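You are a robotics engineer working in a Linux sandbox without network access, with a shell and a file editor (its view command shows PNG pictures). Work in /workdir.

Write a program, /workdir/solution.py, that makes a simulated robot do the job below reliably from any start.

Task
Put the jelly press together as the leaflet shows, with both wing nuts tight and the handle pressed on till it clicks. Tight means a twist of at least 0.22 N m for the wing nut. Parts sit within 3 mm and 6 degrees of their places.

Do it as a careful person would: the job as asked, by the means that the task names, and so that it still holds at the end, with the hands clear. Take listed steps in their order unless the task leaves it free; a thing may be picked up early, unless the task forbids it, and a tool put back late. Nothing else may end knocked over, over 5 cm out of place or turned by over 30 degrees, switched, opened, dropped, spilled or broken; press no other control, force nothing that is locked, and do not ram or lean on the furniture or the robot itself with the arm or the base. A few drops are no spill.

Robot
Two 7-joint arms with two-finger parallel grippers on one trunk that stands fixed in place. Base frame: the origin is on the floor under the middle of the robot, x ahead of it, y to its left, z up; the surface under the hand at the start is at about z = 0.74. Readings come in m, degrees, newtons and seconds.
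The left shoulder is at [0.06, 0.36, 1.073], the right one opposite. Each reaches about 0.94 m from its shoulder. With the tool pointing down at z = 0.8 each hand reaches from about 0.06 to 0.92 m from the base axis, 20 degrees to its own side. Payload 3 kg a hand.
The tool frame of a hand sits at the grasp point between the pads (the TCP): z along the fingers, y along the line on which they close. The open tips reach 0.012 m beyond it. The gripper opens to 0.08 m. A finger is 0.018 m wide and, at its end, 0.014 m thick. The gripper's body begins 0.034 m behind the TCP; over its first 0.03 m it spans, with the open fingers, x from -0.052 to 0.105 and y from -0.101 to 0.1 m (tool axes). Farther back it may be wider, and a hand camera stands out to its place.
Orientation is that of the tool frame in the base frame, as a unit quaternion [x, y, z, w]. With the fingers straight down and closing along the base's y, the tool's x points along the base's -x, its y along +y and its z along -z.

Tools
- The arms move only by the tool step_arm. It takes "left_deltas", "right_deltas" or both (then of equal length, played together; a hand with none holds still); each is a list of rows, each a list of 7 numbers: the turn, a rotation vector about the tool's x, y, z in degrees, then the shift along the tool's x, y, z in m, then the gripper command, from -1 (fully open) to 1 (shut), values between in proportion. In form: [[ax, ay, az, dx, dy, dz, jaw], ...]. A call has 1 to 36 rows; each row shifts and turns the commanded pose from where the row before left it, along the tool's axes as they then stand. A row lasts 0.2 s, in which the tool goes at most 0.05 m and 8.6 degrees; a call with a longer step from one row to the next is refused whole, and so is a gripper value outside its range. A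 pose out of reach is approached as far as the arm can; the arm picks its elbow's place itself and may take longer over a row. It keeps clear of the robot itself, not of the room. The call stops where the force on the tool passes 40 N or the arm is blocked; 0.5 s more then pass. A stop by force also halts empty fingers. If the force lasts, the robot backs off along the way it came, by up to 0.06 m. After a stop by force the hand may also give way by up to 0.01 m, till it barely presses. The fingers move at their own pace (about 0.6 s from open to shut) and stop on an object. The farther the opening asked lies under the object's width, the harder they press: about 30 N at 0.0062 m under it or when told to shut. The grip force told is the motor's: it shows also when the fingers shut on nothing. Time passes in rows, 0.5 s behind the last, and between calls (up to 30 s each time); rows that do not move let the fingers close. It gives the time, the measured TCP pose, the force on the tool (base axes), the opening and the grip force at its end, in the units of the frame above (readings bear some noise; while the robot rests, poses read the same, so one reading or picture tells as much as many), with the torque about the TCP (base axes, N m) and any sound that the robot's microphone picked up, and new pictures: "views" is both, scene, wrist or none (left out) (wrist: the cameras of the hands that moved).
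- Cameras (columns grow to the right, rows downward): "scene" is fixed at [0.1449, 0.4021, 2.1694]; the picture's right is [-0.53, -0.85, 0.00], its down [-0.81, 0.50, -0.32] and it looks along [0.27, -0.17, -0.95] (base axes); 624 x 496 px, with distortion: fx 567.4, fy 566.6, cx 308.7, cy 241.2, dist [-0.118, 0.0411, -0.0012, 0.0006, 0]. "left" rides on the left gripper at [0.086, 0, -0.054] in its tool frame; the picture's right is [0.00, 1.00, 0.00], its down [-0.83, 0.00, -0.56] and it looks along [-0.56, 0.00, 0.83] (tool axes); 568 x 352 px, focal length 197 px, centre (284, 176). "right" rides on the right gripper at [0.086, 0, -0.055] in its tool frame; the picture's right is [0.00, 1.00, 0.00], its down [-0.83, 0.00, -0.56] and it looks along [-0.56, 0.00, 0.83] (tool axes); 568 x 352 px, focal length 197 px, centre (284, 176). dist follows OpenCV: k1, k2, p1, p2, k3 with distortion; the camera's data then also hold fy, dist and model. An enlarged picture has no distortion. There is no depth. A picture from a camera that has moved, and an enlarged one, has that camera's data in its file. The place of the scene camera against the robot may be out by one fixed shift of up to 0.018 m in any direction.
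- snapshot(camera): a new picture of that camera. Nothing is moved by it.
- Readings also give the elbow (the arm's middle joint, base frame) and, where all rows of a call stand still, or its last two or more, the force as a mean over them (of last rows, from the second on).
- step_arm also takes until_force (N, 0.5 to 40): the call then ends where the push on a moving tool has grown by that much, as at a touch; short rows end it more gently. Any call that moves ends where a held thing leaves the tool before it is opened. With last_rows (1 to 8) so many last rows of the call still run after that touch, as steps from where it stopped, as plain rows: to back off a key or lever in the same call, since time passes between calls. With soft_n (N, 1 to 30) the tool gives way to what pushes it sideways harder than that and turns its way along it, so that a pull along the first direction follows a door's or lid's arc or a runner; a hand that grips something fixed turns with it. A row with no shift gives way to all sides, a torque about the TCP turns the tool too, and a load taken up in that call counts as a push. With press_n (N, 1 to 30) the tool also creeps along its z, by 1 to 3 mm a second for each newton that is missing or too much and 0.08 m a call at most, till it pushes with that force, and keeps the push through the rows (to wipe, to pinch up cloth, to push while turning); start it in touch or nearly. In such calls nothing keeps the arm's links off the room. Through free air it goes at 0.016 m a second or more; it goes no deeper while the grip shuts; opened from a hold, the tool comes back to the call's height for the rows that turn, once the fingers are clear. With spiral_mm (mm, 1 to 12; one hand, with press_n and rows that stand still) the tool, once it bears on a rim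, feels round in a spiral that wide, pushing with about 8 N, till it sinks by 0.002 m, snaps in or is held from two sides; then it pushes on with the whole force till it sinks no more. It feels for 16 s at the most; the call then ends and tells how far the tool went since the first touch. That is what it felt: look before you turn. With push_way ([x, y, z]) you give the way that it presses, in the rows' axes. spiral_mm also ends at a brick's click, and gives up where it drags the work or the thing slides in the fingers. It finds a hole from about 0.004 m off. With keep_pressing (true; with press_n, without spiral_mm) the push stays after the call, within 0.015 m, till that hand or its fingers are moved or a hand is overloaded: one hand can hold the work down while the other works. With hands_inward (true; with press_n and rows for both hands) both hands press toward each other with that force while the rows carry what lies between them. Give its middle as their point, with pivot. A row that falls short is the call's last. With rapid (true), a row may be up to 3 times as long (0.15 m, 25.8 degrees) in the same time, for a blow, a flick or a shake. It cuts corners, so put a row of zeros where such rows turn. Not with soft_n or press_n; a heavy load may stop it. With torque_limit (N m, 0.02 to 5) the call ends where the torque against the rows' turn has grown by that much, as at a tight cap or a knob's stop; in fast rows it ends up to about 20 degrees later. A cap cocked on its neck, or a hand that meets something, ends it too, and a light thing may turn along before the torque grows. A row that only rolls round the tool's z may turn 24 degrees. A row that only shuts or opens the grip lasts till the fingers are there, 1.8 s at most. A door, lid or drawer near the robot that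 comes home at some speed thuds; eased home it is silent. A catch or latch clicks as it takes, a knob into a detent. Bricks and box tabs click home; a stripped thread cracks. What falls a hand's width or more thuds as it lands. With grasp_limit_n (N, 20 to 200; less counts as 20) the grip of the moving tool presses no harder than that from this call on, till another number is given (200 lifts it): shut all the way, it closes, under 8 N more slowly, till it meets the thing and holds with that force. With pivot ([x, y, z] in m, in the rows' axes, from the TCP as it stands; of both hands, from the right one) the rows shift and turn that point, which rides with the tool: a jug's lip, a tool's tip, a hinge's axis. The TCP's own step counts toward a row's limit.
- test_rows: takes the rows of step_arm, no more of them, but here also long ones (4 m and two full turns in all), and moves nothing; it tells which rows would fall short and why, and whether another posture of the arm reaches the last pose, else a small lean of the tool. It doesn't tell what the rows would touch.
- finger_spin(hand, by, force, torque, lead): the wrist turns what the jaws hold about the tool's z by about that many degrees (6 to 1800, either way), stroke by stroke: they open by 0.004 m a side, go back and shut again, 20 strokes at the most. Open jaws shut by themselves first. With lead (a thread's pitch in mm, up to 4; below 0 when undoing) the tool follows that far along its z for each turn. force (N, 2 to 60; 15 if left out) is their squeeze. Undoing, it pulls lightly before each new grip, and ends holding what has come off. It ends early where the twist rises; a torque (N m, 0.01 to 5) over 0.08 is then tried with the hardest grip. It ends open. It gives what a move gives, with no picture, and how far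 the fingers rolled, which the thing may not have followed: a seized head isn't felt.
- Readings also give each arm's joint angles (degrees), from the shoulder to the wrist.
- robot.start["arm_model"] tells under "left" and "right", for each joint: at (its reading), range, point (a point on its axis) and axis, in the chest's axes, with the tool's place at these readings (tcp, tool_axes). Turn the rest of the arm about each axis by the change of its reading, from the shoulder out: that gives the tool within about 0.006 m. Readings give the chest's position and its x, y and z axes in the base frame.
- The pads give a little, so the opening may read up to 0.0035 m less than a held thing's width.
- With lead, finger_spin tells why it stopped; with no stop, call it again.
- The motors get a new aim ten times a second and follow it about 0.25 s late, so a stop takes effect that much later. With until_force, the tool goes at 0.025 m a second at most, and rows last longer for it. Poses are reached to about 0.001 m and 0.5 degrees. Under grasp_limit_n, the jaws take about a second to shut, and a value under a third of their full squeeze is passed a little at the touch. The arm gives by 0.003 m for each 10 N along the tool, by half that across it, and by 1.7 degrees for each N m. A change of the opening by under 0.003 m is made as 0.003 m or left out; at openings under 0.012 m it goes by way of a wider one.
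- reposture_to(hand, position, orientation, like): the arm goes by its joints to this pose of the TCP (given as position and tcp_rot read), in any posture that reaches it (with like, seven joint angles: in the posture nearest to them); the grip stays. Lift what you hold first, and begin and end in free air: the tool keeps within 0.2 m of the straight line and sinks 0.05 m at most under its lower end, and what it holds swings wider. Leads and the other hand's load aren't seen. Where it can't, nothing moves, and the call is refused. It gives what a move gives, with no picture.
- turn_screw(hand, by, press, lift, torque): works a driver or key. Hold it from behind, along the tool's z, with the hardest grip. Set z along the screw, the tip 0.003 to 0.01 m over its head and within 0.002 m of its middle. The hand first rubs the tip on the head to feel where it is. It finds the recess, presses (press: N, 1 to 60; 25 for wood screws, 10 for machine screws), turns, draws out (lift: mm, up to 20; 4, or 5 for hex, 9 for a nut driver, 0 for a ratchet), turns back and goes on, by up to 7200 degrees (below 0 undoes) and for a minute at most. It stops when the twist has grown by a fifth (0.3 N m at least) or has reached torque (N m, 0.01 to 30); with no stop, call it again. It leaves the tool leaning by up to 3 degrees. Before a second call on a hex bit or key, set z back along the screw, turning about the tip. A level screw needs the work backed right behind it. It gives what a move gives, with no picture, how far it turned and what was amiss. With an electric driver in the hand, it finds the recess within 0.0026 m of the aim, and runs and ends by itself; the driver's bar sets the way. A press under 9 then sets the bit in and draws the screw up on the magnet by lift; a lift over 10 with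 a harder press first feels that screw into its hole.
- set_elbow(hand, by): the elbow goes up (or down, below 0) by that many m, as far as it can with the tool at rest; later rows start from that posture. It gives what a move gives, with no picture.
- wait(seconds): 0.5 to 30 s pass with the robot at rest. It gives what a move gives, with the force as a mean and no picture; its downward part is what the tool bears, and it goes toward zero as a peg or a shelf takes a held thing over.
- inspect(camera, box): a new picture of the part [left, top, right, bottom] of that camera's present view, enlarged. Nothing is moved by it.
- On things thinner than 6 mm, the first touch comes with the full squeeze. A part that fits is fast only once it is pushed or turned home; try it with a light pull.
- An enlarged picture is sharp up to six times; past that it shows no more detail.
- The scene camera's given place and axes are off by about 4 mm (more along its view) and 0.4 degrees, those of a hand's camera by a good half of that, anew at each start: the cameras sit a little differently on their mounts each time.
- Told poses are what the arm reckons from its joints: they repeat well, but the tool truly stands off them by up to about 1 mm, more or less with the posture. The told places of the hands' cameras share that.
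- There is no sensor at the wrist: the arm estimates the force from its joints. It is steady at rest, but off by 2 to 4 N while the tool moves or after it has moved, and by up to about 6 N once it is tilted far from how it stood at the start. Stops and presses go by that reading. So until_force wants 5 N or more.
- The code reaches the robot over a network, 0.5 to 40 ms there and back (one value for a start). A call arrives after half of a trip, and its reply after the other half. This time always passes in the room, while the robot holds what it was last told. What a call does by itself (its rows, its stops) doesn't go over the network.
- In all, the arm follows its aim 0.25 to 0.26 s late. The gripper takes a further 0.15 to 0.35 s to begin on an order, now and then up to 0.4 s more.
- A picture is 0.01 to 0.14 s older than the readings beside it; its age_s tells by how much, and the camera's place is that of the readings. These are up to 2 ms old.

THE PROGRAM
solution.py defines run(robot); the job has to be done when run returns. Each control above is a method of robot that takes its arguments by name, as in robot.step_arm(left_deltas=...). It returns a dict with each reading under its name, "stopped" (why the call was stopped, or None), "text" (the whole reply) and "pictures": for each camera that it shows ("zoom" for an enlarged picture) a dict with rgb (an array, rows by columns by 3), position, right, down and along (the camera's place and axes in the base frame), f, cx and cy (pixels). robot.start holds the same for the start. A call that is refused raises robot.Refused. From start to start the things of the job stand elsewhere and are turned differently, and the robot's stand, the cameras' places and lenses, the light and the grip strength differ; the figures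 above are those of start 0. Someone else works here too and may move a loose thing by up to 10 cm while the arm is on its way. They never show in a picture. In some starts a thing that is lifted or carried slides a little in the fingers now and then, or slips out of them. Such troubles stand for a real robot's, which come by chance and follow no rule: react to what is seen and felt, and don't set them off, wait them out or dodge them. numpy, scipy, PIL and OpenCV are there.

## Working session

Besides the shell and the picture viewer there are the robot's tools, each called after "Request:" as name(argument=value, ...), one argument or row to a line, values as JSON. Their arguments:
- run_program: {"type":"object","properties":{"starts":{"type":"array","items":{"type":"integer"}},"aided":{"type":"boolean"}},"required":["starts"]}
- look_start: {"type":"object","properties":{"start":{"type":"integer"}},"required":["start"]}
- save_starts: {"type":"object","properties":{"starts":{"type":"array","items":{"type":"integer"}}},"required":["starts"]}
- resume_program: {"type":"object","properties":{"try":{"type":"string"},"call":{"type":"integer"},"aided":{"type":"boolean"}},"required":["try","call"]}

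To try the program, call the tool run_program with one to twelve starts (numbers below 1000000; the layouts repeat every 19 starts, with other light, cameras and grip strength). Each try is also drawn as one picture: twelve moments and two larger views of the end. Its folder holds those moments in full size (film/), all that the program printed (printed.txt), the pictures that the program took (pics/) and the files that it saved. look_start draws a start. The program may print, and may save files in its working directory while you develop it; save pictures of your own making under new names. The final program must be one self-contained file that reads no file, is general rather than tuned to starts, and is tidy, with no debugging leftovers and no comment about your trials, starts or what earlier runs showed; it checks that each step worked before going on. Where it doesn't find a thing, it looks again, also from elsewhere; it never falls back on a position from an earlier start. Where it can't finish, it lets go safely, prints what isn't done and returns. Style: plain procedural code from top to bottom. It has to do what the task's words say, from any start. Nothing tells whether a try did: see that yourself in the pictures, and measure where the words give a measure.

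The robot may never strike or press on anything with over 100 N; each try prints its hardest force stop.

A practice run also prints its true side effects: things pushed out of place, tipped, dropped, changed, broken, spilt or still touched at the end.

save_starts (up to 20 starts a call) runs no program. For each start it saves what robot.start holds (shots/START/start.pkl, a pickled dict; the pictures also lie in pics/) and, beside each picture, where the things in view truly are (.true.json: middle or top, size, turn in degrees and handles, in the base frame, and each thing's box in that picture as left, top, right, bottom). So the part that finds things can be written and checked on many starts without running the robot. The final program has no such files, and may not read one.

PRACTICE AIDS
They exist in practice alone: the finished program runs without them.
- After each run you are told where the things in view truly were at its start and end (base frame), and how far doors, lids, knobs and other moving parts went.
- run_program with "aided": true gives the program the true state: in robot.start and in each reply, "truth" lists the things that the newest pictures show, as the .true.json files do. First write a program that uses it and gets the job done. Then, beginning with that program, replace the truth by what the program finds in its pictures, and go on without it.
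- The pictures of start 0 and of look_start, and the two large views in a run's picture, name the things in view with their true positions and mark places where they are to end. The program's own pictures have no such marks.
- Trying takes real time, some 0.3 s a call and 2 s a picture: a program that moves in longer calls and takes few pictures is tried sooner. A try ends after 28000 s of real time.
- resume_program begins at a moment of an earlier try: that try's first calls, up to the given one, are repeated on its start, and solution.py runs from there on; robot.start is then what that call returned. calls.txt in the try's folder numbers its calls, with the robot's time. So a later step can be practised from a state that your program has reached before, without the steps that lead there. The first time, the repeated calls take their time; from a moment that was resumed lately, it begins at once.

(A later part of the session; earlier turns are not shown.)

```bash
cd /workdir; cat parts/g_room.py parts/h_move.py parts/i_look.py
```

```text
# ---------------------------------------------------------------- keeping clear of things

CELL = 0.002
MAP_CORNER = np.array([-0.1, -1.0])


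def box_points(low, high, spacing):
    """Points all over the faces of a box (mm)."""
    lines = [np.linspace(a, b, math.ceil((b - a) / spacing) + 1) for a, b in zip(low, high)]
    points = np.stack(np.meshgrid(*lines), -1).reshape(-1, 3)
    return points[((points == low) | (points == high)).any(1)] * MM


BODY = np.vstack([box_points(low, high, 14) for low, high in (
    ((-23, -102, -62), (23, 102, -34)), ((-33, -102, -105), (33, 102, -62)), ((-53, -14, -85), (-23, 14, -47)),
    ((75, -13, -78), (111, 13, -45)), ((33, -13, -115), (100, 13, -65)), ((-48, -48, -200), (48, 48, -105)))])
FINGER = np.vstack([box_points((-x, near, back), (x, far, front), 6)
                    for x, near, far, back, front in ((9.5, 0, 14.5, -7, 12), (11, 2, 21, -18, -7), (13, 6, 28, -34, -18))])


def finger_points(opening):
    points = FINGER + [0, opening / 2, 0]
    return np.vstack([points, points * [1, -1, 1]])


def height_maps(job, without=None):
    """How high the table, the things on it and the arms' feet reach, with all of them widened by some mm."""
    heights = np.full((1000, 750), TABLE, np.float32)
    cover = triangles([thing for thing in job.things if thing is not without and thing.pose is not None])
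    corners = np.round((cover[..., :2] - MAP_CORNER) / CELL * 16).astype(np.int32)
    tops = cover[..., 2].max(1)
    for k in np.argsort(tops):
        cv2.fillConvexPoly(heights, corners[k], float(tops[k]), cv2.LINE_8, 4)
    for arm in job.arms:
        cv2.circle(heights, ((arm.shoulder[:2] - MAP_CORNER) / CELL).astype(int).tolist(), 45, 1.2, -1)
    maps = {0: heights}
    for before, margin in zip((0, 2, 4, 6, 20, 40), (2, 4, 6, 20, 40, 60)):
        size = margin - before + 1
        heights = maps[margin] = cv2.dilate(heights, cv2.getStructuringElement(cv2.MORPH_ELLIPSE, (size, size)))
    return maps


def headroom(heights, points):
    """How far the lowest of each row of points is over a height map."""
    cells = np.clip(np.round((points[..., :2] - MAP_CORNER) / CELL).astype(int), 0, np.array(heights.shape[::-1]) - 1)
    return (points[..., 2] - heights[cells[..., 1], cells[..., 0]]).min(-1)


def arm_room(maps, arm, angles):
    """How far the wrist and the forearm are over everything. The forearm bulges toward the other arm."""
    tools, joints, axes = chain(arm, angles)
    along, inward = axes[:, 4], axes[:, 5] * -arm.sign * np.sign(arm.axes[5, 1])
    along = along * np.sign(np.sum(along * (joints[:, 5] - joints[:, 3]), 1, keepdims=True))

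    def balls(*places):
        return np.stack([joints[:, 5] - back * along + aside * inward for back, aside in places], 1)

    thick = np.concatenate([balls((0, 0), (0, 0.04), (0, 0.08), (0.18, 0.045), (0.23, 0), (0.28, 0), (0.33, 0)),
                            carried(tools, np.array([[0, 0, -0.2], [0, 0, -0.25]]))], 1)
    return np.minimum(headroom(maps[60], thick) - 0.06, headroom(maps[40], balls((0.06, 0.09), (0.1, 0.085), (0.14, 0.075))) - 0.05)


def bulk(arm):
    """Points on the hand and on what it holds, in the tool frame."""
    points = [BODY, finger_points(0.04 * (1 - arm.jaw))]
    if arm.load:
        corners = arm.load.kind.shape.points / MM
        points.append(apply(arm.grip, box_points(corners.min(0), corners.max(0), 20)))
    return np.vstack(points)


def raised(pose, points, level):
    """A pose lifted till all its points are over a level."""
    return shift(z=max(0, level - apply(pose, points)[:, 2].min())) @ pose


def route(job, arm, goal):
    """The joint angles of stops on a way through free air, from straight over the hand to straight over a goal."""
    maps, points, here = height_maps(job, arm.load), bulk(arm), tool_pose(job, arm)
    levels = np.arange(0.86, 1.11, 0.03)
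    seeds = joint_angles(job, arm), solve(arm, goal[None])[0][0]
    ends = []
    for pose, seed in zip((here, goal), seeds):
        angles, reached = solve(arm, np.array([raised(pose, points, level) for level in levels]), [seed] * len(levels))
        ends.append(angles[reached] if reached.any() else np.array([seed]))
    pairs = sorted(np.ndindex(len(ends[0]), len(ends[1])), key=lambda pair: sum(pair) + max(pair))
    for detour in (False, True):
        for first, last in pairs:
            stops = [ends[0][first], (ends[0][first] + ends[1][last]) / 2, ends[1][last]]
            if detour:
                middle = raised(chain(arm, stops[1][None])[0][0], points, 1.1)
                out = middle[:2, 3] - arm.shoulder[:2]
                middle[:2, 3] = arm.shoulder[:2] + 0.5 * out / np.linalg.norm(out)
                stops[1] = solve(arm, middle[None], stops[1][None])[0][0]
            path = np.vstack([np.linspace(a, b, 2 + int(np.abs(a - b).max() / 2)) for a, b in zip(stops, stops[1:])])
            swept = carried(chain(arm, path)[0], points)
            if swept[..., 2].min() > 0.85 and min(headroom(maps[20], swept).min(), arm_room(maps, arm, path).min()) > 0.015:
                return stops if detour or np.abs(stops[0] - stops[2])[:6].max() > 45 else stops[::2]
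    raise Setback(f"the {arm.side} arm has no free way")


# ---------------------------------------------------------------- moving

class Setback(Exception):
    """Something didn't work and has to be looked at again."""


def tool_pose(job, arm):
    axes = Rotation.from_quat(job.now[arm.side + "_tcp_rot"]).as_matrix()
    return frame(job.now[arm.side + "_position"] + axes @ arm.pivot, axes)


def joint_angles(job, arm):
    return np.array(job.now[arm.side + "_joint angles"])


def grip_force(job, arm):
    return job.now[arm.side + "_grip_force"]


def opening(job, arm):
    return job.now[arm.side + "_width"]


def command(job, arm, control, **arguments):
    """Calls a control that moves an arm, and keeps track of what its hand holds."""
    job.now.update(control(**arguments))
    trace(job, arm, control, arguments)  #DEV
    job.sounds += [line for line in job.now["text"].splitlines() if line.startswith("heard")]
    if arm.load:
        arm.load.pose = tool_pose(job, arm) @ arm.grip
        if opening(job, arm) < 0.001:
            lost, arm.load, arm.aim = arm.load, None, None
            lost.pose, lost.host = arm.origin  # the first place to look for it
            raise Setback(f"the {lost.kind.name} slipped out of the fingers")
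    return job.now["stopped"]


def play(job, arm, rows, **options):
    return command(job, arm, job.robot.step_arm, **{arm.side + "_deltas": rows}, pivot=arm.pivot.tolist(), views="none", **options)


def slide_to(job, arm, goal, step=0.03, **options):
    """Moves the tool straight to a pose. Gives the reason if it was stopped."""
    here = tool_pose(job, arm)
    if arm.aim is not None:  # rows go on from the last aim, round which the readings scatter
        here = arm.aim @ to_pose(to_twist(inverse(arm.aim) @ here) / 3)
    way = to_twist(inverse(here) @ goal)
    count = min(36, math.ceil(max(np.linalg.norm(way[:3]) / step, np.linalg.norm(way[3:]) / 7, 1)))
    rows = [[*way[3:] / count, *apply(turn(*-way[3:] * k / count), way[:3] / count), arm.jaw] for k in range(count)]
    stop = play(job, arm, np.array(rows).tolist(), **options)
    arm.aim = None if stop or apart(tool_pose(job, arm), goal)[0] > 0.004 else goal
    return stop


def go_to(job, arm, goal, step=0.03, **options):
    stop = slide_to(job, arm, goal, step, **options)
    distance, angle = apart(tool_pose(job, arm), goal)
    if stop or distance > 0.008 or angle > 6:
        raise Setback(f"the {arm.side} hand didn't get through")


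def rise(job, arm, height, step=0.02):
    go_to(job, arm, shift(z=height) @ tool_pose(job, arm), step)


def wrist_angle(job, arm):
    """How far the last joint is from the middle of its range, counted about the tool's z."""
    return (joint_angles(job, arm)[6] - arm.limits[6].mean()) * round(arm.axes[6] @ arm.tool[:3, 2])


def roll(job, arm, angle, step=8.5, **options):
    """Turns the tool about its z. Gives the reason if it was stopped."""
    count = min(36, math.ceil(abs(angle) / step + 0.001))
    stop = play(job, arm, [[0, 0, float(np.clip(angle / count, -8.5, 8.5)), 0, 0, 0, arm.jaw]] * count, **options)
    arm.aim = None if stop or arm.aim is None else arm.aim @ turn(z=angle)
    return stop


def set_jaws(job, arm, width, force=200):
    arm.jaw = float(np.clip(1 - width / 0.04, -1, 1))
    for _ in range(2):
        if not play(job, arm, [[0, 0, 0, 0, 0, 0, arm.jaw]], grasp_limit_n=force):
            break


def swing_to(job, arm, angles):
    """Goes to some joint angles. Where the robot won't, the tool goes the same way and leaves the elbow to it."""
    poses, arm.aim = chain(arm, np.linspace(joint_angles(job, arm), angles, 5)[1:])[0], None
    try:
        if command(job, arm, job.robot.reposture_to, hand=arm.side, position=poses[-1, :3, 3].tolist(), like=angles.tolist(),
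                   orientation=Rotation.from_matrix(poses[-1, :3, :3]).as_quat().tolist()):
            raise Setback(f"the {arm.side} arm was stopped on its way")
    except job.robot.Refused:
        say("  REFUSED", angles, poses[-1])  #DEV
        for pose in poses:
            go_to(job, arm, pose)


def travel(job, arm, goal, down=True):
    """Goes up, across and down to a pose, with the other arm out of the way."""
    for other in job.arms:
        if other is not arm and apart(tool_pose(job, other), other.park)[0] > 0.03:
            travel_alone(job, other, other.park, True)
    job.goal = arm, goal
    travel_alone(job, arm, goal, down)


def travel_alone(job, arm, goal, down):
    first, *stops = route(job, arm, goal)
    height = chain(arm, first[None])[0][0, 2, 3] - tool_pose(job, arm)[2, 3]
    if height > 0.004:
        rise(job, arm, height)
    for angles in stops:
        swing_to(job, arm, angles)
    if down and apart(tool_pose(job, arm), goal)[0] > 0.004:
        go_to(job, arm, goal)


# ---------------------------------------------------------------- looking

SURE, PLAIN = 1.12, 1.55  # scores in whole pictures: the thing is there, and its pose is beyond doubt
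FAIR, SHARP = 0.55, 0.8  # supports in an enlarged picture: the thing is there, and no other pose need be tried
RACK_SEATS = [shift(x, y, 0.018) for y in (-0.093, -0.031, 0.031, 0.093) for x in (-0.03, 0.03)]
VANTAGES = [[(0.39, 0.36, 1.19, 0), (0.42, 0.02, 1.19, 0)],
            [(0.55, 0.45, 1.17, -40), (0.58, 0.12, 1.17, 30)],
            [(0.36, 0.56, 1.17, 0), (0.62, 0.30, 1.15, -85)]]


def make_things():
    """A thing that sits in another has that one as its host, and a seat in the host's frame."""
    kinds = make_kinds()
    things = [SimpleNamespace(kind=kinds[name], shape=kinds[name].shape, pose=None, found=False, host=None, seat=None, rests=[])
              for name in ["base", "leaflet", "rack", "pan", "beam", "rest", "ram", "hoop", "cup", "handle", "nut", "nut"]
              + ["stave"] * 8]
    for stave, seat in zip(things[-8:], RACK_SEATS):
        stave.host, stave.seat = things[2], seat
    return things


def named(job, *names):
    return [thing for thing in job.things if thing.kind.name in names]


def group(job, host):
    return [host] + [thing for thing in job.things if thing.host is host]


def joined(things):
    """One shape of things of a group, in the frame of their host."""
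    return mesh(*[(apply(np.eye(4) if thing.host is None else thing.seat, thing.shape.points), thing.shape.faces,
                   thing.shape.colours) for thing in things])


def note(job, host, pose):
    """Notes where a thing is, with all that sits in it."""
    for thing in group(job, host):
        thing.pose, thing.found = pose if thing is host else pose @ thing.seat, True


def cover_of(job, but):
    return triangles([thing for thing in job.things if thing.found and not any(thing is other for other in but)])


def corners_of(things):
    return np.vstack([apply(thing.pose, thing.shape.points) for thing in things])


def take_picture(job, arm, points, margin):
    """A picture by a hand's camera, enlarged round some points if they are given."""
    tool = tool_pose(job, arm)
    if points is None:
        picture = job.robot.snapshot(camera=arm.side)["pictures"][arm.side]
    else:
        lens = arm.lens
        pixels, depths = project(lens, apply(inverse(tool @ lens.camera @ arm.mount @ inverse(lens.camera)), points))
        low, high = np.clip([pixels.min(0), pixels.max(0)], 0, lens.size)
        half = lens.size / 2 * np.clip(np.max((high - low + 2 * margin * lens.focus / depths.mean()) / lens.size), 0.17, 1)
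        middle = np.clip((low + high) / 2, half, lens.size - half)
        picture = job.robot.inspect(camera=arm.side, box=np.r_[middle - half, middle + half].round(1).tolist())["pictures"]["zoom"]
    picture = {**picture, "position": picture["position"] + tool[:3, :3] @ arm.pivot}
    view = make_view(picture, arm.mount, tool, opening(job, arm))
    keep(job, arm, picture, view)  #DEV
    return view


def look(job, arm, points=None, margin=0.012):
    """A picture with its colours sorted out. A camera's first one is of the whole table, and sets its white."""
    view = take_picture(job, arm, points, margin)
    if arm.white is None:
        arm.white = table_colour(view)
    view.odds = colour_odds(view, arm.white)
    return view


def calibrate(job, arm):
    """Finds a camera's true place on its hand."""
    tool = tool_pose(job, arm)
    mount, support = camera_mount(take_picture(job, arm, apply(tool, pad_lines().reshape(-1, 3)), 0.02), tool)
    say(arm.side, "mount", mount[:3, 3] * 1000, support)  #DEV
    arm.mount = arm.mount @ mount
    arm.calibrated = support > 0.85


def hunches(job, views, thing):
    if thing.kind.name == "leaflet":
        return leaflet_guesses(views)
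    beam, = named(job, "beam")
    if thing.kind.name == "rest" and beam.found:
        return [shift(*beam.pose[:2, 3], TABLE) @ turn(z=heading(beam.pose[:, 0]))]
    return [] if thing.pose is None else [thing.pose]


def locate(job, arm, views):
    """Checks that the things are where they were, and searches for the others. An arm takes a second look at doubtful parts."""
    hosts = [thing for thing in job.things if thing.host is None and not any(arm.load is thing for arm in job.arms)]
    for thing in [thing for thing in hosts if thing.found]:
        members = group(job, thing)
        match = judge(views, joined(members), thing.kind, thing.pose, cover_of(job, members))
        if match.score < SURE:
            for member in members:
                member.found = False
        elif apart(match.pose, thing.pose)[0] > 0.003:
            note(job, thing, match.pose)
    for thing in [thing for thing in hosts if not thing.found]:
        shape, cover = joined(group(job, thing)), cover_of(job, [])
        match = search(views, shape, thing.kind, cover, job.outline, hunches(job, views, thing))
        say("search", thing.kind.name, match.score, match.support, match.pose)  #DEV
        if thing.kind.grasps and 0 < match.score < PLAIN:
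            view = look(job, arm, apply(match.pose, shape.points), 0.03)
            match = max(match, search([view], shape, thing.kind, cover, job.outline, [match.pose]), key=lambda match: match.score)
            say("  zoomed", match.score, match.support, match.pose)  #DEV
        if match.score > (SURE if thing.kind.grasps else 0.8):
            note(job, thing, match.pose)


def survey(job, wanted):
    """Looks over the table from more and more places till the wanted things are found."""
    views, arms = [], [arm for arm in job.arms if not arm.load]
    for places in VANTAGES:
        for arm in arms:
            set_jaws(job, arm, 0.08)
            for x, y, z, yaw in places:
                travel(job, arm, shift(x, y * arm.sign, z) @ turn(z=yaw * arm.sign) @ DOWN)
                if not arm.calibrated:
                    calibrate(job, arm)
                views.append(look(job, arm))
        if job.outline is None:
            job.outline = cv2.convexHull(np.float32(np.vstack([table_outline(view) for view in views])))[:, 0]
        locate(job, arms[-1], views)
        sketch(job, views, "survey")  #DEV
        if all(thing.found for thing in wanted):
            return


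def look_at(job, arm, thing):
    """Finds a thing exactly from close by."""
    host = thing.host or thing
    members = group(job, host)
    shape, cover = joined(members), cover_of(job, members)
    view = look(job, arm, corners_of(members), 0.02)
    match = best_match([view], shape, host.kind, [host.pose], cover)
    say("look_at", thing.kind.name, match.score, match.support, delta(host.pose, match.pose))  #DEV
    if match.support < SHARP:
        match = search([view], shape, host.kind, cover, job.outline, [match.pose])
        say("  again", match.score, match.support, delta(host.pose, match.pose))  #DEV
    if match.support < FAIR:
        view = look(job, arm)
        match = search([view], shape, host.kind, cover, job.outline)
        say("  wide", match.score, match.support, match.pose)  #DEV
        if match.score < SURE:
            raise Setback(f"the {thing.kind.name} isn't where it was")
    ray, sunk = view.eye - match.pose[:3, 3], TABLE - 0.001 - apply(match.pose, shape.points)[:, 2].min()
    note(job, host, shift(*ray / ray[2] * max(0, sunk)) @ match.pose)  # one picture tells little of the depth
    if thing.host:
        thing.pose, support = fit([view], thing.shape, thing.pose, cover_of(job, [thing]), [0.001, 0.001, 0.0003, 0.3, 0.3, 1], 0.001)
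        say("  own", support, delta(host.pose @ thing.seat, thing.pose))  #DEV
        if support < 0.5:
            thing.host, thing.pose, thing.found = None, None, False
            raise Setback(f"the {thing.kind.name} isn't in the {host.kind.name}")
    sketch(job, [view], "look_" + thing.kind.name)  #DEV
```

```bash
cd /workdir; cat parts/j_plan.py parts/l_steps.py
```

```text
# ---------------------------------------------------------------- choosing arms and grasps

CARRY_COST = 6


def make_place(host, seat, guides=(), kind=None):
    """Where a thing is to go: a seat in a host's frame and the things that guide it in, or a pose on the table."""
    depth, drop, rise = kind.fit if kind else (0.0, 0.0005, 0.03)
    slack = 0.008 if kind and kind.name == "handle" else 0.003
    return SimpleNamespace(host=host, seat=seat, guides=guides, depth=depth, drop=drop, rise=rise, slack=slack)


def pose_of(place):
    return place.seat if place.host is None else place.host.pose @ place.seat


def grasp_costs(job, maps, kind, grasps, poses):
    """What it costs each arm to hold a thing with each grasp at rows of poses, and which pose of a row is cheapest.

    Both by row, arm and grasp."""
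    tools = np.array([poses @ grasp.pose for grasp in grasps])
    costs = np.full((len(job.arms), *tools.shape[:3]), np.inf)
    own = np.full(tools.shape[:3], np.inf)
    slants = np.degrees(np.arccos(np.clip(np.sum(poses[..., :3, 2] * poses[:, :1, :3, 2], -1), -1, 1)))
    for k, grasp in enumerate(grasps):
        usable = (tools[k, ..., 2, 2] < 0.1) & (np.abs(tools[k, ..., 2, 1]) < 0.45)
        fingers, body = carried(tools[k][usable], finger_points(grasp.opening)), carried(tools[k][usable], BODY)
        free = (headroom(maps[2], fingers) > -0.0005) & (headroom(maps[4], body) > 0.003)
        tight = 2.0 * (headroom(maps[6], fingers) < 0.0005) + 1.5 * (headroom(maps[20], body) < 0.005)
        own[k][usable] = np.where(free, tight, np.inf)
        level = 1 + tools[k, ..., 2, 2]
        own[k] += grasp.cost + grasp.lying * (poses[..., 2, 2] < 0.7) + slants / 10 + 2 * level + 3 * level ** 3
    low = tools[np.isfinite(own)]
    high = low.copy()
    high[:, 2, 3] = np.where(low[:, 2, 3] > 0.81, np.maximum(low[:, 2, 3] + kind.fit[2] + 0.025, 1.02), 0.92)
    for k, arm in enumerate(job.arms if len(low) else ()):
        angles, reached = solve(arm, low)
        lifted, cleared = solve(arm, high, angles)
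        spare = np.minimum(np.minimum(angles, lifted) - arm.limits[:, 0], arm.limits[:, 1] - np.maximum(angles, lifted))
        strain = np.maximum(0, 20 - spare[:, 1:].min(1)) / 10 + np.linalg.norm(low[:, :2, 3] - arm.shoulder[:2] - [0.45, 0], axis=1)
        strain += np.abs(angles[:, 6]) / 400 + np.abs(angles[:, 2]) / 20
        for failure in [goal for culprit, goal in job.failures if culprit is arm]:
            strain += 3 * np.exp(-np.sum(((low - failure)[:, :2] * [1.5, 1.5, 1.5, 15]) ** 2, (1, 2)))
        costs[k][np.isfinite(own)] = np.where(reached & cleared & (arm_room(maps, arm, angles) > 0), strain, np.inf)
    costs = (costs + own).transpose(2, 0, 1, 3)
    return costs.min(3), costs.argmin(3)


def hold_on(points):
    """The width of what lies between the pads, of points in the tool frame, and what a hold on that costs."""
    between = points[(np.abs(points[:, 0]) < 0.009) & (points[:, 2] < 0.012)]
    padded = between[np.abs(between[:, 2] - 0.001) < 0.007]
    if len(padded) < 20 or np.ptp(padded[:, 1]) < max(0.002, np.ptp(between[:, 1]) - 0.001):
        return 0.0, np.inf
    one, other = (padded[np.abs(padded[:, 1] - end) < 0.0007] for end in (padded[:, 1].min(), padded[:, 1].max()))
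    askew = np.linalg.norm((one[:, None] - other)[..., ::2], axis=2).min()
    return np.ptp(padded[:, 1]), 10 * askew / np.ptp(padded[:, 1])


def rough_grasps(job, maps, kind, pose):
    """The best few grasps of a thing as it now lies, also askew and off centre, for where the room allows none of its own."""
    heights, points, grasps = height_maps(job)[2], apply(pose, skin(kind.shape, 0.0012)), []
    spots = np.unique(carried(pose @ kind.twins, np.array([grasp.point for grasp in kind.grasps])).reshape(-1, 3).round(3), axis=0)
    ahead = heading(pose[:, np.argmin(np.abs(pose[2, :3]))])
    for spot in spots[::1 + len(spots) // 9]:
        near = points[np.linalg.norm(points - spot, axis=1) < 0.05]
        droop = 2000 * kind.shape.areas.sum() * np.linalg.norm((points.mean(0) - spot)[:2])
        for yaw, roll, lean in itertools.product(range(0, 360, 15), (0, -10, 10), range(-50, 51, 10)):
            tool = shift(*spot) @ turn(z=ahead + yaw) @ turn(x=roll) @ DOWN @ turn(y=lean)
            seen = apply(inverse(tool), near)
            across = np.append(seen[(np.abs(seen[:, 0]) < 0.012) & (seen[:, 2] < 0.012), 1], 0)
            tool, width = tool @ shift(y=(across.min() + across.max()) / 2), np.ptp(across)
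            for aside in (0, 0.034 - width / 2, width / 2 - 0.034) if width < 0.066 else ():
                gape, start = width + 0.012 + 2 * abs(aside), tool @ shift(y=aside)
                lift = shift(z=max(0, 0.002 - headroom(heights, apply(start, finger_points(gape)))))
                if headroom(maps[4], apply(lift @ start, BODY)) > 0.003:
                    held, cost = hold_on(apply(inverse(lift @ tool), near))
                    cost += 5 + (lean / 40) ** 2 + abs(roll) / 10 + abs(aside) * 80
                    if cost < 15:
                        grasps.append(make_grasp(inverse(pose) @ lift @ start, apply(inverse(pose), tool[:3, 3]), held, gape,
                                                 cost + droop, final=False, give=0.75 * held))
    costs = grasp_costs(job, maps, kind, grasps, pose[None, None])[0].min((0, 1)) if grasps else []
    return [grasps[k] for k in np.argsort(costs)[:30] if costs[k] < np.inf]


def free_spots(job, maps, kind):
    """Bare spots of the table where a thing can be put down, to the left, ahead and to the right."""
    bare = np.zeros(maps[2].shape, np.uint8)
    cv2.fillConvexPoly(bare, ((job.outline - MAP_CORNER) / CELL).astype(np.int32), 1)
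    room = cv2.distanceTransform(bare & (maps[2] < TABLE + 0.001), cv2.DIST_L2, 3) * CELL
    room -= np.linalg.norm(kind.shape.points[:, :2], axis=1).max()
    y, x = np.indices(room.shape) * CELL + MAP_CORNER[::-1, None, None]
    spots = []
    for side in (0.33, 0, -0.33):
        best = np.argmax(np.minimum(room, 0.1) - 0.25 * np.hypot(x - 0.5, y - side) - (room < 0.02))
        spots.append((x.flat[best], y.flat[best]))
    return spots


def relay_places(job, maps, thing):
    """Places where a thing can wait to be taken with another grasp or by the other arm."""
    kind = thing.kind
    if kind.name == "stave":
        rack, = named(job, "rack")
        empty = [seat for seat in RACK_SEATS if not any(other.seat is seat and other.host is rack for other in job.things)]
        places = [make_place(rack, seat, ("rack",), kind) for seat in empty]
    else:
        places = []
    for rest, yaws in kind.rests[:2] + thing.rests:
        places += [make_place(None, shift(x, y, TABLE) @ turn(z=yaw) @ rest)
                   for x, y in free_spots(job, maps, kind) for yaw in yaws[::3]]
    return places


def landings(kind, pose):
    """The poses in which a thing may be let go on the table. A nut rights itself from a slant."""
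    slants = (0, 15, -15, 25, -25) if kind.name == "nut" else (0,)
    poses = np.array([pose @ twin @ turn(x=slant) for slant in slants for twin in kind.twins])
    poses[:, 2, 3] += apply(pose, kind.shape.points)[:, 2].min() - carried(poses, kind.shape.points)[..., 2].min(1)
    return poses


def as_it_is(thing):
    """The rests of a thing that keeps its present slant."""
    return [(raised(frame((0, 0, 0), thing.pose[:3, :3]), thing.shape.points, 0), range(0, 360, 10))]


def plan(job, thing, place):
    """The first carry on the cheapest way of a thing to its place, with up to two halts. With no place, to any halt."""
    kind, maps = thing.kind, height_maps(job, thing)
    holder = next((arm for arm in job.arms if arm.load is thing), None)
    pose, grasps = raised(thing.pose, kind.shape.points, TABLE), kind.grasps
    ends = np.array([pose @ kind.twins, (shift(z=place.drop) @ pose_of(place) if place else pose) @ kind.twins])
    if holder:
        grasps = grasps + [SimpleNamespace(**{**vars(holder.grasp), "pose": inverse(holder.grip)})]
    elif not thing.host and grasp_costs(job, maps, kind, grasps, ends[:1])[0].min() > 8:
        grasps = grasps + rough_grasps(job, maps, kind, pose)
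        thing.rests = as_it_is(thing)
    (source, target), (source_twin, target_twin) = grasp_costs(job, maps, kind, grasps, ends)
    target[:, [not (place and grasp.final) for grasp in grasps]] = np.inf
    if holder:
        source[:] = np.inf
        source[[arm is holder for arm in job.arms], -1] = 0
    places, totals, poses, choices = [place], (source + target)[None], ends[1:], target_twin[None]
    if totals.min() > CARRY_COST + 3:
        halts = relay_places(job, maps, thing)
        arrivals = np.array([landings(kind, pose_of(halt)) for halt in halts])
        arrive, arrive_twin = grasp_costs(job, maps, kind, grasps, arrivals)
        leave = grasp_costs(job, maps, kind, grasps, arrivals[:, :len(kind.twins)])[0]
        onward = (leave + target).min((1, 2)) + CARRY_COST
        onward = np.minimum(onward, ((leave[:, None] + arrive).min((2, 3)) + onward + CARRY_COST).min(1))
        places, poses, choices = places + halts, [*poses, *arrivals], np.vstack([choices, arrive_twin])
        totals = np.vstack([totals, source + arrive + (onward[:, None, None] if place else 0)])
    where, who, how = np.unravel_index(np.argmin(totals), totals.shape)
    if totals.min() == np.inf:
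        return SimpleNamespace(cost=np.inf)
    return SimpleNamespace(cost=totals.min(), thing=thing, arm=job.arms[who], grasp=grasps[how], place=places[where],
                           start=ends[0][source_twin[who, how]] @ grasps[how].pose,
                           twin=inverse(shift(z=places[where].drop) @ pose_of(places[where])) @ poses[where][choices[where, who, how]])


def make_room(job, thing, place, carry):
    """The carry given, or one that takes another part out of the way if that is worth it."""
    for other in job.things:
        if other is thing or other.host or not other.found or not other.kind.grasps or apart(other.pose, thing.pose)[0] > 0.25:
            continue
        pose, other.pose = other.pose, None
        eased = plan(job, thing, place).cost
        other.pose = pose
        if eased + CARRY_COST < carry.cost:
            aside = plan(job, other, None)
            aside.cost += eased + CARRY_COST
            carry = min(carry, aside, key=lambda carry: carry.cost)
    return carry


def way_down(job, thing):
    """A carry of a held thing to any halt, at its present slant if no other is in reach."""
    carry = plan(job, thing, None)
    if carry.cost == np.inf:
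        thing.rests = as_it_is(thing)
        carry = plan(job, thing, None)
    return carry


# ---------------------------------------------------------------- the job

def begin(robot):
    job = SimpleNamespace(robot=robot, now=dict(robot.start), things=make_things(), outline=None, sounds=[],
                          mishaps=(Setback, robot.Refused, ValueError, cv2.error),
                          goal=(None, None), failures=[], arms=[make_arm(robot.start, side) for side in ("left", "right")])
    for arm in job.arms:
        arm.lens = make_view(robot.start["pictures"][arm.side], np.eye(4), np.eye(4), 0.08)
        arm.lens.camera = inverse(tool_pose(job, arm)) @ arm.lens.camera
        arm.lens.eye = arm.lens.camera[:3, 3]
    return job


def leaflet_steps(job):
    """The parts and their places, in the leaflet's order."""
    base, = named(job, "base")
    steps = [("cup", shift(0, -0.118, 0.010), ("base",)), ("pan", shift(z=0.064), ("base",))]
    steps += [("stave", turn(z=angle) @ shift(0.047, 0, 0.080), ("pan",)) for angle in (0, 180, 45, 135, 225, 315, 90, 270)]
    steps += [("hoop", shift(z=0.144), ("stave",)), ("ram", shift(z=0.080), ("stave", "hoop")), ("beam", shift(z=0.198), ("base",))]
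    steps += [("nut", shift(x, 0, 0.214), ("base", "beam")) for x in (-0.095, 0.095)] + [("handle", shift(z=0.249), ("beam",))]
    return [(name, make_place(base, seat, guides, named(job, name)[0].kind)) for name, seat, guides in steps]


def recover(job, name):
    """Backs the hands off and looks over the table again."""
    for arm in job.arms:
        if tool_pose(job, arm)[2, 3] < 1.05:
            slide_to(job, arm, shift(z=0.04) @ tool_pose(job, arm), 0.01)
    survey(job, named(job, "base", name))


def fitted(job, name, place):
    """The part that sits in a place, if there is one. A nut or the handle that is found there isn't pulled at again."""
    for thing in named(job, name):
        if name in FASTENERS and thing.found and not thing.host and not any(arm.load is thing for arm in job.arms):
            seen = inverse(pose_of(place)) @ thing.pose
            if np.linalg.norm(seen[:2, 3]) < 0.005 and abs(seen[2, 3]) < 0.01 and tilt(seen) < 8:
                settle(job, thing, place)
        if thing.host is place.host and np.allclose(thing.seat[:2, 3], place.seat[:2, 3], atol=0.005):
            return thing
    return None


def next_carry(job, name, place):
    held = next((arm.load for arm in job.arms if arm.load), None)
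    loose = [held] if held else [thing for thing in named(job, name) if thing.found and thing.host is not place.host][:3]
    if not loose or not place.host.found:
        job.failures += [job.goal] * 2  # a whole survey has failed
        raise Setback(f"the {name if place.host.found else 'base'} isn't in sight")
    carry = min([plan(job, thing, place) for thing in loose], key=lambda carry: carry.cost)
    if held and (carry.cost == np.inf or held.kind.name != name):
        carry = way_down(job, held)
    elif not held and carry.cost > 4 * CARRY_COST:
        carry = make_room(job, loose[0], place, carry)
    if carry.cost == np.inf:
        raise Setback(f"no hand can bring the {name} to its place")
    say("PLAN", name, carry.cost, carry.arm.side, carry.grasp.width * 1000, carry.grasp.cost, carry.place is place, carry.start)  #DEV
    return carry


def do_step(job, name, place):
    """Brings a part to its place, by as many carries as it takes, and makes it fast. Tells whether that worked."""
    lost = False
    job.sounds, job.failures = [], []
    for _ in range(24):
        try:
            if lost:
                recover(job, name)
            lost = False
            checkpoint(job)  #DEV
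            if not fitted(job, name, place):
                carry = next_carry(job, name, place)
                if (carry.arm.load or take(job, carry)) and put(job, carry) and carry.place.host and not carry.thing.host:
                    check_seat(job, carry)
            part = fitted(job, name, place)
            if part:
                checkpoint(job)  #DEV
                if name == "nut":
                    tighten(job, part, place)
                if name == "handle":
                    press_home(job, part, place)
                return True
        except job.mishaps as setback:
            print(f"Looking again: {setback}.")
            say("SETBACK", str(setback))  #DEV
            lost = True
            job.failures.append(job.goal)  # other ways get their turn
            for arm in job.arms:
                if arm.load:
                    arm.grasp.final = False
            if len(job.failures) >= 12:
                break
    return False


def clear_away(job):
    """Puts down what a hand still holds, and parks both hands."""
    for arm in sorted(job.arms, key=lambda arm: -tool_pose(job, arm)[2, 3]):
        try:
            if arm.load:
                carry = way_down(job, arm.load)
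                if carry.cost < np.inf:
                    put(job, carry)
            travel_alone(job, arm, arm.park, True)
        except job.mishaps as setback:
            print(f"While clearing away: {setback}.")


def assemble(job):
    steps = leaflet_steps(job)
    steps = [step for k, step in enumerate(steps) if not fitted(job, *step) or k == getattr(job, "redo", None)]  #DEV
    while steps and do_step(job, *steps[0]):
        steps.pop(0)
    clear_away(job)
    print("Not done: " + ", ".join(name for name, _ in steps) if steps else "The press is put together.")


def run(robot):
    job = begin(robot)
    try:
        for arm in job.arms:
            rise(job, arm, 1.17 - tool_pose(job, arm)[2, 3])
        survey(job, job.things)
    except job.mishaps as setback:
        print(f"The first look was cut short: {setback}.")
    assemble(job)
```

```bash
cd /workdir; cat parts/k_work.py
```

```text
# ---------------------------------------------------------------- taking and putting

TOUCH, TWIST = 8, 0.45  # the force (N) that ends a gentle move, and the twist (N m) that ends the turning of a nut
WING_TIPS, FORK = 0.054, 0.026  # openings that clear a nut's wings, and that clear only its hub
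PRIED = 8  # the force (N) with which the wings pry at that fork under a twist of 0.3 N m or more
PITCH = 0.00125
FASTENERS = "nut", "handle"


def nearest_twin(kind, pose, like):
    return min(pose @ kind.twins, key=lambda twin: apart(twin, like)[1])


def take(job, carry):
    """Picks a thing up. Gives False if it has moved so far that the carry needs a new plan."""
    arm, thing, grasp = carry.arm, carry.thing, carry.grasp
    set_jaws(job, arm, grasp.opening)
    if grasp.blind and carry.place.host:
        travel(job, arm, shift(z=0.05) @ pose_of(carry.place) @ carry.twin @ grasp.pose)
        if not sight_place(job, carry.place, look(job, arm), 0.004):
            raise Setback(f"the seat of the {thing.kind.name} is hidden")
    travel(job, arm, shift(z=0.07) @ carry.start)
    look_at(job, arm, thing)
    pose = nearest_twin(thing.kind, thing.pose, carry.start @ inverse(grasp.pose))
    goal = pose @ grasp.pose
    distance, angle = apart(goal, carry.start)
    if distance > 0.015 or angle > 15:
        return False
    if headroom(height_maps(job, thing)[0], apply(goal, bulk(arm))) < -0.003:
        job.failures.append(job.goal)
        return False
    nudge = pose[:3, :3] @ grasp.nudge
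    go_to(job, arm, shift(z=0.035) @ shift(*-0.003 * nudge) @ goal, 0.005, until_force=TOUCH)
    for _ in range(2):
        if slide_to(job, arm, shift(*-0.003 * nudge) @ goal, 0.005, until_force=TOUCH):
            rise(job, arm, 0.0005)
        if tool_pose(job, arm)[2, 3] < goal[2, 3] - 0.003 * nudge[2] + 0.0035:
            break
    else:
        raise Setback(f"the fingers don't get down to the {thing.kind.name}")
    view = look(job, arm, corners_of([thing]))
    seen, support = fit([view], thing.shape, pose, cover_of(job, [thing]), [0.001, 0.001, 0.001, 1, 1, 1], 0.0015)
    say("  between", support, delta(pose, seen))  #DEV
    sketch(job, [view], "between_" + thing.kind.name)  #DEV
    if support < 0.5:
        raise Setback(f"the {thing.kind.name} isn't between the fingers")
    if nudge.any():
        go_to(job, arm, shift(*0.002 * nudge) @ goal, 0.003)
    set_jaws(job, arm, 0, 20 if thing.kind.name == "nut" and not grasp.final else 200)  # a hard pinch can shoot a nut away
    say("gripped", thing.kind.name, grasp.width * 1000, opening(job, arm) * 1000, delta(goal, tool_pose(job, arm)))  #DEV
    if not max(0.001, grasp.width - grasp.give) < opening(job, arm) < grasp.width + 0.004:
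        set_jaws(job, arm, grasp.opening)
        raise Setback(f"the fingers missed the {thing.kind.name}")
    grip = inverse(grasp.pose) if nudge.any() else inverse(tool_pose(job, arm)) @ pose
    arm.load, arm.grasp, arm.grip = thing, copy.copy(grasp), shift(y=-apply(grip, grasp.point)[1]) @ grip
    arm.origin, thing.host = (thing.pose, thing.host), None
    if slide_to(job, arm, shift(z=0.02) @ tool_pose(job, arm), 0.005, until_force=20):
        arm.load = None
        thing.pose, thing.host = arm.origin
        set_jaws(job, arm, grasp.opening)
        raise Setback(f"the {thing.kind.name} doesn't come along")
    return True


def sight_load(job, arm, view, error):
    """Finds how the held thing sits in the fingers, also where it has slid or swung in them. Tells whether it shows."""
    thing, tool, cover = arm.load, tool_pose(job, arm), cover_of(job, [arm.load])
    spread = [0.003, 0.0007, 0.002, 2, 5, 1.5]
    pose, support = fit([view], thing.shape, thing.pose, cover, spread, error, tool)
    say("  load", support, delta(tool, pose @ inverse(arm.grip)))  #DEV
    slides = [shift(x, 0, z) for x in (-0.003, 0, 0.003) for z in (0, 0.003, 0.006) if support < 0.85]
    slides += [shift(z=z) @ turn(y=swing) for z in (0, 0.005, 0.01) for swing in (0, -8, 8, -18, 18, -30, 30) if support < 0.7]
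    for moved in slides:
        other = fit([view], thing.shape, tool @ moved @ arm.grip, cover, spread, 0.002, tool)
        if other[1] > support + 0.04:
            pose, support = other
            say("  load again", support, delta(tool, pose @ inverse(arm.grip)))  #DEV
    if support > 0.4:
        thing.pose, arm.grip = pose, inverse(tool) @ pose
    return support > 0.4


def sight_place(job, place, view, error):
    """Finds exactly where a seat is, from the things round it. Tells whether they are in sight."""
    guides = [thing for thing in group(job, place.host) if thing.kind.name in place.guides]
    shape, cover = joined(guides), cover_of(job, guides)
    if len(edge_points(view, shape, place.host.pose, cover)[0]) < 40:
        return False
    pose, support = None, 0.0
    for reach in (error, 0.001, 0.008):
        other = fit([view], shape, place.host.pose, cover, [0.006, 0.006, 0.0007, 0.1, 0.1, 2], reach, shift(*pose_of(place)[:3, 3]))
        say("  place", other[1], delta(pose_of(place), other[0] @ place.seat))  #DEV
        if other[1] > support + 0.04:
            pose, support = other
        if support > SHARP:
            break
    if support < 0.4:
        raise Setback(f"the {place.host.kind.name} isn't where it was")
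    note(job, place.host, pose)
    return True


def find_pivot(job, arm, place):
    """Finds how far the fingers sit off the axis round which the hand rolls, from two looks at a seat half a turn apart."""
    axes, spots = [], []
    for angle in (60, -120):
        roll(job, arm, angle - wrist_angle(job, arm))
        if not sight_place(job, place, look(job, arm, pose_of(place)[None, :3, 3], 0.05), 0.004):
            return
        axes.append(tool_pose(job, arm)[:2, :2])
        spots.append(pose_of(place)[:2, 3])
    offset = np.linalg.solve(axes[0] - axes[1], spots[0] - spots[1])
    say("  pivot", -offset * 1000)  #DEV
    if np.linalg.norm(offset) < 0.004:
        arm.pivot, arm.aim = np.append(-offset, 0), None


def tool_goal(carry, height=0.0):
    """Where the tool has to be for the held thing to be some way over its place."""
    return shift(z=height) @ pose_of(carry.place) @ carry.twin @ inverse(carry.arm.grip)


def height_over(job, carry):
    return tool_pose(job, carry.arm)[2, 3] - tool_goal(carry)[2, 3]


def take_aim(job, carry, error):
    """Looks at the held thing and at its place. Gives False if it has shifted so far that the carry needs a new plan."""
    arm, thing, place = carry.arm, carry.thing, carry.place
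    view = look(job, arm, np.vstack([corners_of([thing]), apply(pose_of(place), thing.shape.points)]))
    if not sight_load(job, arm, view, error) and place.host:
        raise Setback(f"the {thing.kind.name} doesn't show in the fingers")
    if place.host and not sight_place(job, place, view, error) and height_over(job, carry) < place.rise + 0.005:
        if not sight_place(job, place, look(job, arm), error) and not arm.grasp.blind:
            raise Setback(f"the seat of the {thing.kind.name} is hidden")
    sketch(job, [view], "aim_" + thing.kind.name)  #DEV
    distance, angle = apart(inverse(arm.grip), carry.grasp.pose)
    return distance < 0.006 and angle < 8


def catch_thread(job, carry):
    """Turns a nut that bears on its stud, and tries with a light pull whether the thread has taken it."""
    arm = carry.arm
    go_to(job, arm, tool_goal(carry, height_over(job, carry) - 0.0015))
    for _ in range(3):
        roll(job, arm, 80, torque_limit=0.6)
        go_to(job, arm, (tool_pose(job, arm) if arm.aim is None else arm.aim) @ shift(z=0.0003))
    here = tool_pose(job, arm)
    slide_to(job, arm, shift(z=0.007) @ here, 0.001, until_force=7)
    lifted = tool_pose(job, arm)[2, 3] - here[2, 3]
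    say("  pull", lifted * 1000, job.now[arm.side + "_contact_force"], height_over(job, carry) * 1000)  #DEV
    return lifted < 0.003


def put(job, carry):
    """Brings the held thing to its place, lowers it in and lets go. Gives False if the carry needs a new plan."""
    arm, thing, place = carry.arm, carry.thing, carry.place
    screwed = place.host and thing.kind.name == "nut"
    travel(job, arm, tool_goal(carry, place.rise), down=False)
    if not take_aim(job, carry, 0.005):
        return False
    go_to(job, arm, tool_goal(carry, max(place.rise, height_over(job, carry))))
    go_to(job, arm, tool_goal(carry, place.rise), 0.02)
    if screwed and not arm.pivot.any():
        find_pivot(job, arm, place)
    for aside in ((0, 0), (0, 0), (1, 0), (-1, 0), (0, 1), (0, -1)):
        if screwed:
            roll(job, arm, -120 - wrist_angle(job, arm))
            carry.twin = turn(z=heading((inverse(pose_of(place)) @ thing.pose)[:, 0]))
        if place.host and not take_aim(job, carry, 0.002):
            return False
        offset = shift(*np.array(aside) * 0.0012)
        go_to(job, arm, offset @ tool_goal(carry, place.depth + 0.005), 0.01)
        say("  above", delta(tool_goal(carry, place.depth + 0.005), tool_pose(job, arm)))  #DEV
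        touched = slide_to(job, arm, offset @ tool_goal(carry, place.drop or -0.002), 0.002, until_force=TOUCH)
        say("  down", delta(tool_goal(carry), tool_pose(job, arm)), job.now[arm.side + "_contact_force"])  #DEV
        if catch_thread(job, carry) if screwed else not place.host or height_over(job, carry) < place.drop + place.slack:
            break
        rise(job, arm, place.rise - height_over(job, carry), 0.01)
    else:
        raise Setback(f"the {thing.kind.name} doesn't go in")
    arm.load = None
    if screwed:
        settle(job, thing, place)
    if not place.host:
        thing.pose = pose_of(place)
        if touched:
            rise(job, arm, 0.001)
    set_jaws(job, arm, arm.grasp.opening)
    rise(job, arm, 0.06)
    return True


def settle(job, thing, place):
    """Notes a thing as fitted. A nut or the handle keeps the height and the turn at which it is."""
    seen = inverse(pose_of(place)) @ thing.pose
    thing.host, thing.seat = place.host, place.seat
    if thing.kind.name in FASTENERS:
        thing.seat = place.seat @ shift(z=max(0, seen[2, 3])) @ turn(z=heading(seen[:, 0]))
    note(job, place.host, place.host.pose)


def sight_seat(job, arm, thing, place, guess):
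    """Looks at a thing in its seat. Gives its pose in the seat's frame."""
    thing.pose, guess = guess, inverse(place.host.pose) @ guess
    view = look(job, arm, corners_of([thing]), 0.03)
    sight_place(job, place, view, 0.002)
    guess, cover, spread = place.host.pose @ guess, cover_of(job, [thing]), [0.002, 0.002, 0.003, 3, 3, 5]
    thing.pose, support = fit([view], thing.shape, guess, cover, spread, 0.0008)
    others = [guess]
    if thing.kind.name == "nut" and support < SHARP:
        others += [pose_of(place) @ shift(z=z) @ turn(z=yaw) for z in (0, 0.005) for yaw in range(0, 180, 20)]
    for pose in others:
        other = fit([view], thing.shape, pose, cover, spread, 0.003)
        if other[1] > support + 0.06:
            thing.pose, support = other
    say("  seated", support, delta(nearest_twin(thing.kind, pose_of(place), guess), thing.pose))  #DEV
    sketch(job, [view], "seated_" + thing.kind.name)  #DEV
    if support < 0.5:
        thing.host, thing.found = None, False
        raise Setback(f"the {thing.kind.name} doesn't show in its seat")
    return inverse(pose_of(place)) @ thing.pose


def check_seat(job, carry):
    """Notes a thing as fitted if it shows in its seat. If not, it stays loose where it is."""
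    thing, place = carry.thing, carry.place
    seen = sight_seat(job, carry.arm, thing, place, pose_of(place) @ carry.twin)
    twist = 0 if len(thing.kind.twins) > 8 else apart(nearest_twin(thing.kind, seen, np.eye(4)), np.eye(4))[1]
    if np.linalg.norm(seen[:2, 3]) > 0.0025 or seen[2, 3] > place.slack or tilt(seen) > 5 or twist > 8:
        raise Setback(f"the {thing.kind.name} doesn't sit right")
    settle(job, thing, place)


# ---------------------------------------------------------------- making fast

def straight_over(job, arm, place, height):
    """The pose of a tool that points down from some height over a place, turned as it now is."""
    return shift(*apply(pose_of(place), [0, 0, height])) @ turn(z=heading(tool_pose(job, arm)[:, 0]) + 180) @ DOWN


def hover(job, place, width):
    """Brings an open hand over a place, unless one is there. Gives that arm."""
    point = apply(pose_of(place), [0, 0, 0.075])
    arm = min(job.arms, key=lambda arm: np.linalg.norm(tool_pose(job, arm)[:3, 3] - point))
    if np.linalg.norm(tool_pose(job, arm)[:3, 3] - point) > 0.06:
        arm = min(job.arms, key=lambda arm: np.linalg.norm(arm.shoulder - point))
        travel(job, arm, shift(*point) @ turn(z=heading(point - arm.shoulder)) @ DOWN)
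    set_jaws(job, arm, width)
    return arm


def wind_back(job, arm, wings):
    """Rolls the hand back till its fingers stand on both sides of a nut's wings. Gives the stroke that it then has."""
    across = heading((inverse(tool_pose(job, arm)) @ wings)[:, 0]) + wrist_angle(job, arm)
    first = (across + 155) % 180 - 155
    roll(job, arm, first - wrist_angle(job, arm))
    return min(130 - first, 225)


def turn_down(job, arm, stroke, near):
    """Turns a nut by a stroke of the fork, in small bits if it is near the beam. Tells whether it came tight."""
    while stroke > 5:
        before = tool_pose(job, arm)
        stop = roll(job, arm, min(stroke, 45 if near else stroke), 5 if near else 8.5, torque_limit=TWIST if near else 0.7)
        if stop or grip_force(job, arm) > PRIED / 2:
            pried = 0
            for _ in range(9):
                roll(job, arm, 2.5)
                pried = pried + 1 if grip_force(job, arm) > PRIED else 0
                if pried >= (3 if abs(job.now[arm.side + "_torque"][2]) > 0.6 else 5):
                    return True
        stroke -= max(5, (heading((inverse(before) @ tool_pose(job, arm))[:, 0]) + 10) % 360 - 10)
    return False


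def tighten(job, nut, place):
    """Runs a nut down with the fingers as a fork against its wings, half a turn at a time, till it is tight."""
    arm = hover(job, place, WING_TIPS)
    if not arm.pivot.any():
        find_pivot(job, arm, place)
    height = sight_seat(job, arm, nut, place, nut.pose)[2, 3]
    stroke = wind_back(job, arm, nut.pose)
    go_to(job, arm, straight_over(job, arm, place, 0.053))
    go_to(job, arm, straight_over(job, arm, place, 0.023), 0.005, until_force=TOUCH)
    while True:
        set_jaws(job, arm, FORK, 20)
        tight = turn_down(job, arm, stroke, height < 0.0018)
        height -= PITCH * max(0, stroke - 45) / 360
        wings = tool_pose(job, arm) @ turn(z=-45) @ DOWN
        set_jaws(job, arm, WING_TIPS)
        if tight or height < -0.002:
            break
        stroke = wind_back(job, arm, wings)
    rise(job, arm, 0.04)
    height = sight_seat(job, arm, nut, place, frame(pose_of(place)[:3, 3], wings[:3, :3]))[2, 3]
    settle(job, nut, place)
    if not tight or height > 0.0015:
        raise Setback("the nut isn't tight")


def press_home(job, handle, place):
    """Presses the handle down with the shut fingers till it clicks."""
    arm = hover(job, place, 0.05)
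    sight_seat(job, arm, handle, place, handle.pose)
    go_to(job, arm, straight_over(job, arm, place, 0.06))
    set_jaws(job, arm, 0)
    for force in (24, 30, 36):
        slide_to(job, arm, straight_over(job, arm, place, 0.01), 0.002, until_force=force)
        say("  press", force, delta(straight_over(job, arm, place, 0.04), tool_pose(job, arm)), str(job.sounds))  #DEV
        go_to(job, arm, straight_over(job, arm, place, 0.05), 0.01)
        clicked = any("snap" in sound or "click" in sound for sound in job.sounds)
        if clicked:
            break
    rise(job, arm, 0.03)
    set_jaws(job, arm, 0.05)
    if sight_seat(job, arm, handle, place, handle.pose)[2, 3] > 0.002 or not clicked:
        raise Setback("the handle hasn't clicked home")
```

Request:
run_program(
  starts=[1,2],
  aided=true,
)

```text
start 1: the program ran to its end; ended at 549 s after 334 calls; force stops 0; side effects: none; picture: runs/037_start1/film.png
truly, at the start (base frame, m): press base middle [0.652, 0.0, 0.852], turned -90.0 degrees; juice cup middle [0.481, 0.051, 0.763], turned 46.0 degrees; juice pan middle [0.717, 0.27, 0.752], turned 155.0 degrees; oak stave middle [0.488, -0.168, 0.794], turned -2.0 degrees; oak stave middle [0.486, -0.23, 0.794], turned -2.0 degrees; oak stave middle [0.484, -0.292, 0.794], turned -2.0 degrees; oak stave middle [0.481, -0.354, 0.794], turned -2.0 degrees; oak stave middle [0.548, -0.17, 0.794], turned -2.0 degrees; oak stave middle [0.546, -0.232, 0.794], turned -2.0 degrees; oak stave middle [0.543, -0.294, 0.794], turned -2.0 degrees; oak stave middle [0.541, -0.356, 0.794], turned -2.0 degrees; basket hoop middle [0.679, -0.209, 0.748], turned -85.0 degrees; press ram middle [0.546, 0.275, 0.788], turned -159.0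 degrees; cross beam middle [0.747, -0.475, 0.781], turned -169.0 degrees; wing nut middle [0.73, 0.462, 0.749], turned 149.0 degrees; wing nut middle [0.752, -0.329, 0.749], turned -134.0 degrees
truly, at the end (base frame, m): press base middle [0.652, 0.0, 0.852], turned -90.0 degrees; juice cup middle [0.475, 0.048, 0.763], turned 48.0 degrees; juice pan middle [0.724, 0.283, 0.752], turned 153.0 degrees; oak stave middle [0.488, -0.168, 0.794], turned -2.0 degrees; oak stave middle [0.486, -0.23, 0.794], turned -1.0 degrees; oak stave middle [0.639, -0.359, 0.747], turned -68.0 degrees; oak stave middle [0.481, -0.354, 0.794], turned -2.0 degrees; oak stave middle [0.541, -0.086, 0.754], turned 50.0 degrees; oak stave middle [0.546, -0.232, 0.794], turned -2.0 degrees; oak stave middle [0.543, -0.294, 0.794], turned -2.0 degrees; oak stave middle [0.541, -0.356, 0.794], turned -2.0 degrees; basket hoop middle [0.676, -0.21, 0.748], turned -81.0 degrees; press ram middle [0.542, 0.221, 0.788], turned -164.0 degrees; cross beam middle [0.748, -0.476, 0.781], turned -169.0 degrees; wing nut middle [0.73, 0.439, 0.751], turned 142.0 degrees; wing nut middle [0.752, -0.329, 0.749], turned -134.0 degrees

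start 2: the program ran to its end; ended at 553 s after 335 calls; force stops 0; side effects: none; picture: runs/037_start2/film.png
truly, at the start (base frame, m): press base middle [0.604, 0.183, 0.852], turned 1.0 degrees; juice cup middle [0.422, 0.246, 0.763], turned -16.0 degrees; juice pan middle [0.542, 0.465, 0.752], turned -13.0 degrees; oak stave middle [0.37, -0.036, 0.794], turned 11.0 degrees; oak stave middle [0.382, -0.097, 0.794], turned 11.0 degrees; oak stave middle [0.394, -0.157, 0.794], turned 11.0 degrees; oak stave middle [0.405, -0.218, 0.794], turned 11.0 degrees; oak stave middle [0.429, -0.024, 0.794], turned 11.0 degrees; oak stave middle [0.441, -0.085, 0.794], turned 11.0 degrees; oak stave middle [0.452, -0.146, 0.794], turned 11.0 degrees; oak stave middle [0.464, -0.207, 0.794], turned 11.0 degrees; basket hoop middle [0.574, -0.111, 0.748], turned -98.0 degrees; press ram middle [0.384, 0.449, 0.788], turned -7.0 degrees; cross beam middle [0.73, -0.219, 0.781], turned 96.0 degrees; wing nut middle [0.712, 0.407, 0.749], turned -29.0 degrees; wing nut middle [0.344, -0.317, 0.749], turned 120.0 degrees
truly, at the end (base frame, m): press base middle [0.604, 0.183, 0.852], turned 1.0 degrees; juice cup middle [0.42, 0.249, 0.763], turned -12.0 degrees; juice pan middle [0.546, 0.472, 0.752], turned -14.0 degrees; oak stave middle [0.37, -0.036, 0.794], turned 11.0 degrees; oak stave middle [0.382, -0.096, 0.794], turned 12.0 degrees; oak stave middle [0.514, -0.156, 0.754], turned 29.0 degrees; oak stave middle [0.405, -0.218, 0.794], turned 11.0 degrees; oak stave middle [0.445, 0.064, 0.747], turned 110.0 degrees; oak stave middle [0.441, -0.085, 0.794], turned 11.0 degrees; oak stave middle [0.452, -0.146, 0.794], turned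 11.0 degrees; oak stave middle [0.464, -0.207, 0.794], turned 11.0 degrees; basket hoop middle [0.578, -0.115, 0.748], turned -95.0 degrees; press ram middle [0.393, 0.422, 0.788], turned -8.0 degrees; cross beam middle [0.73, -0.222, 0.781], turned 97.0 degrees; wing nut middle [0.712, 0.407, 0.749], turned -29.0 degrees; wing nut middle [0.345, -0.337, 0.751], turned 75.0 degrees
```

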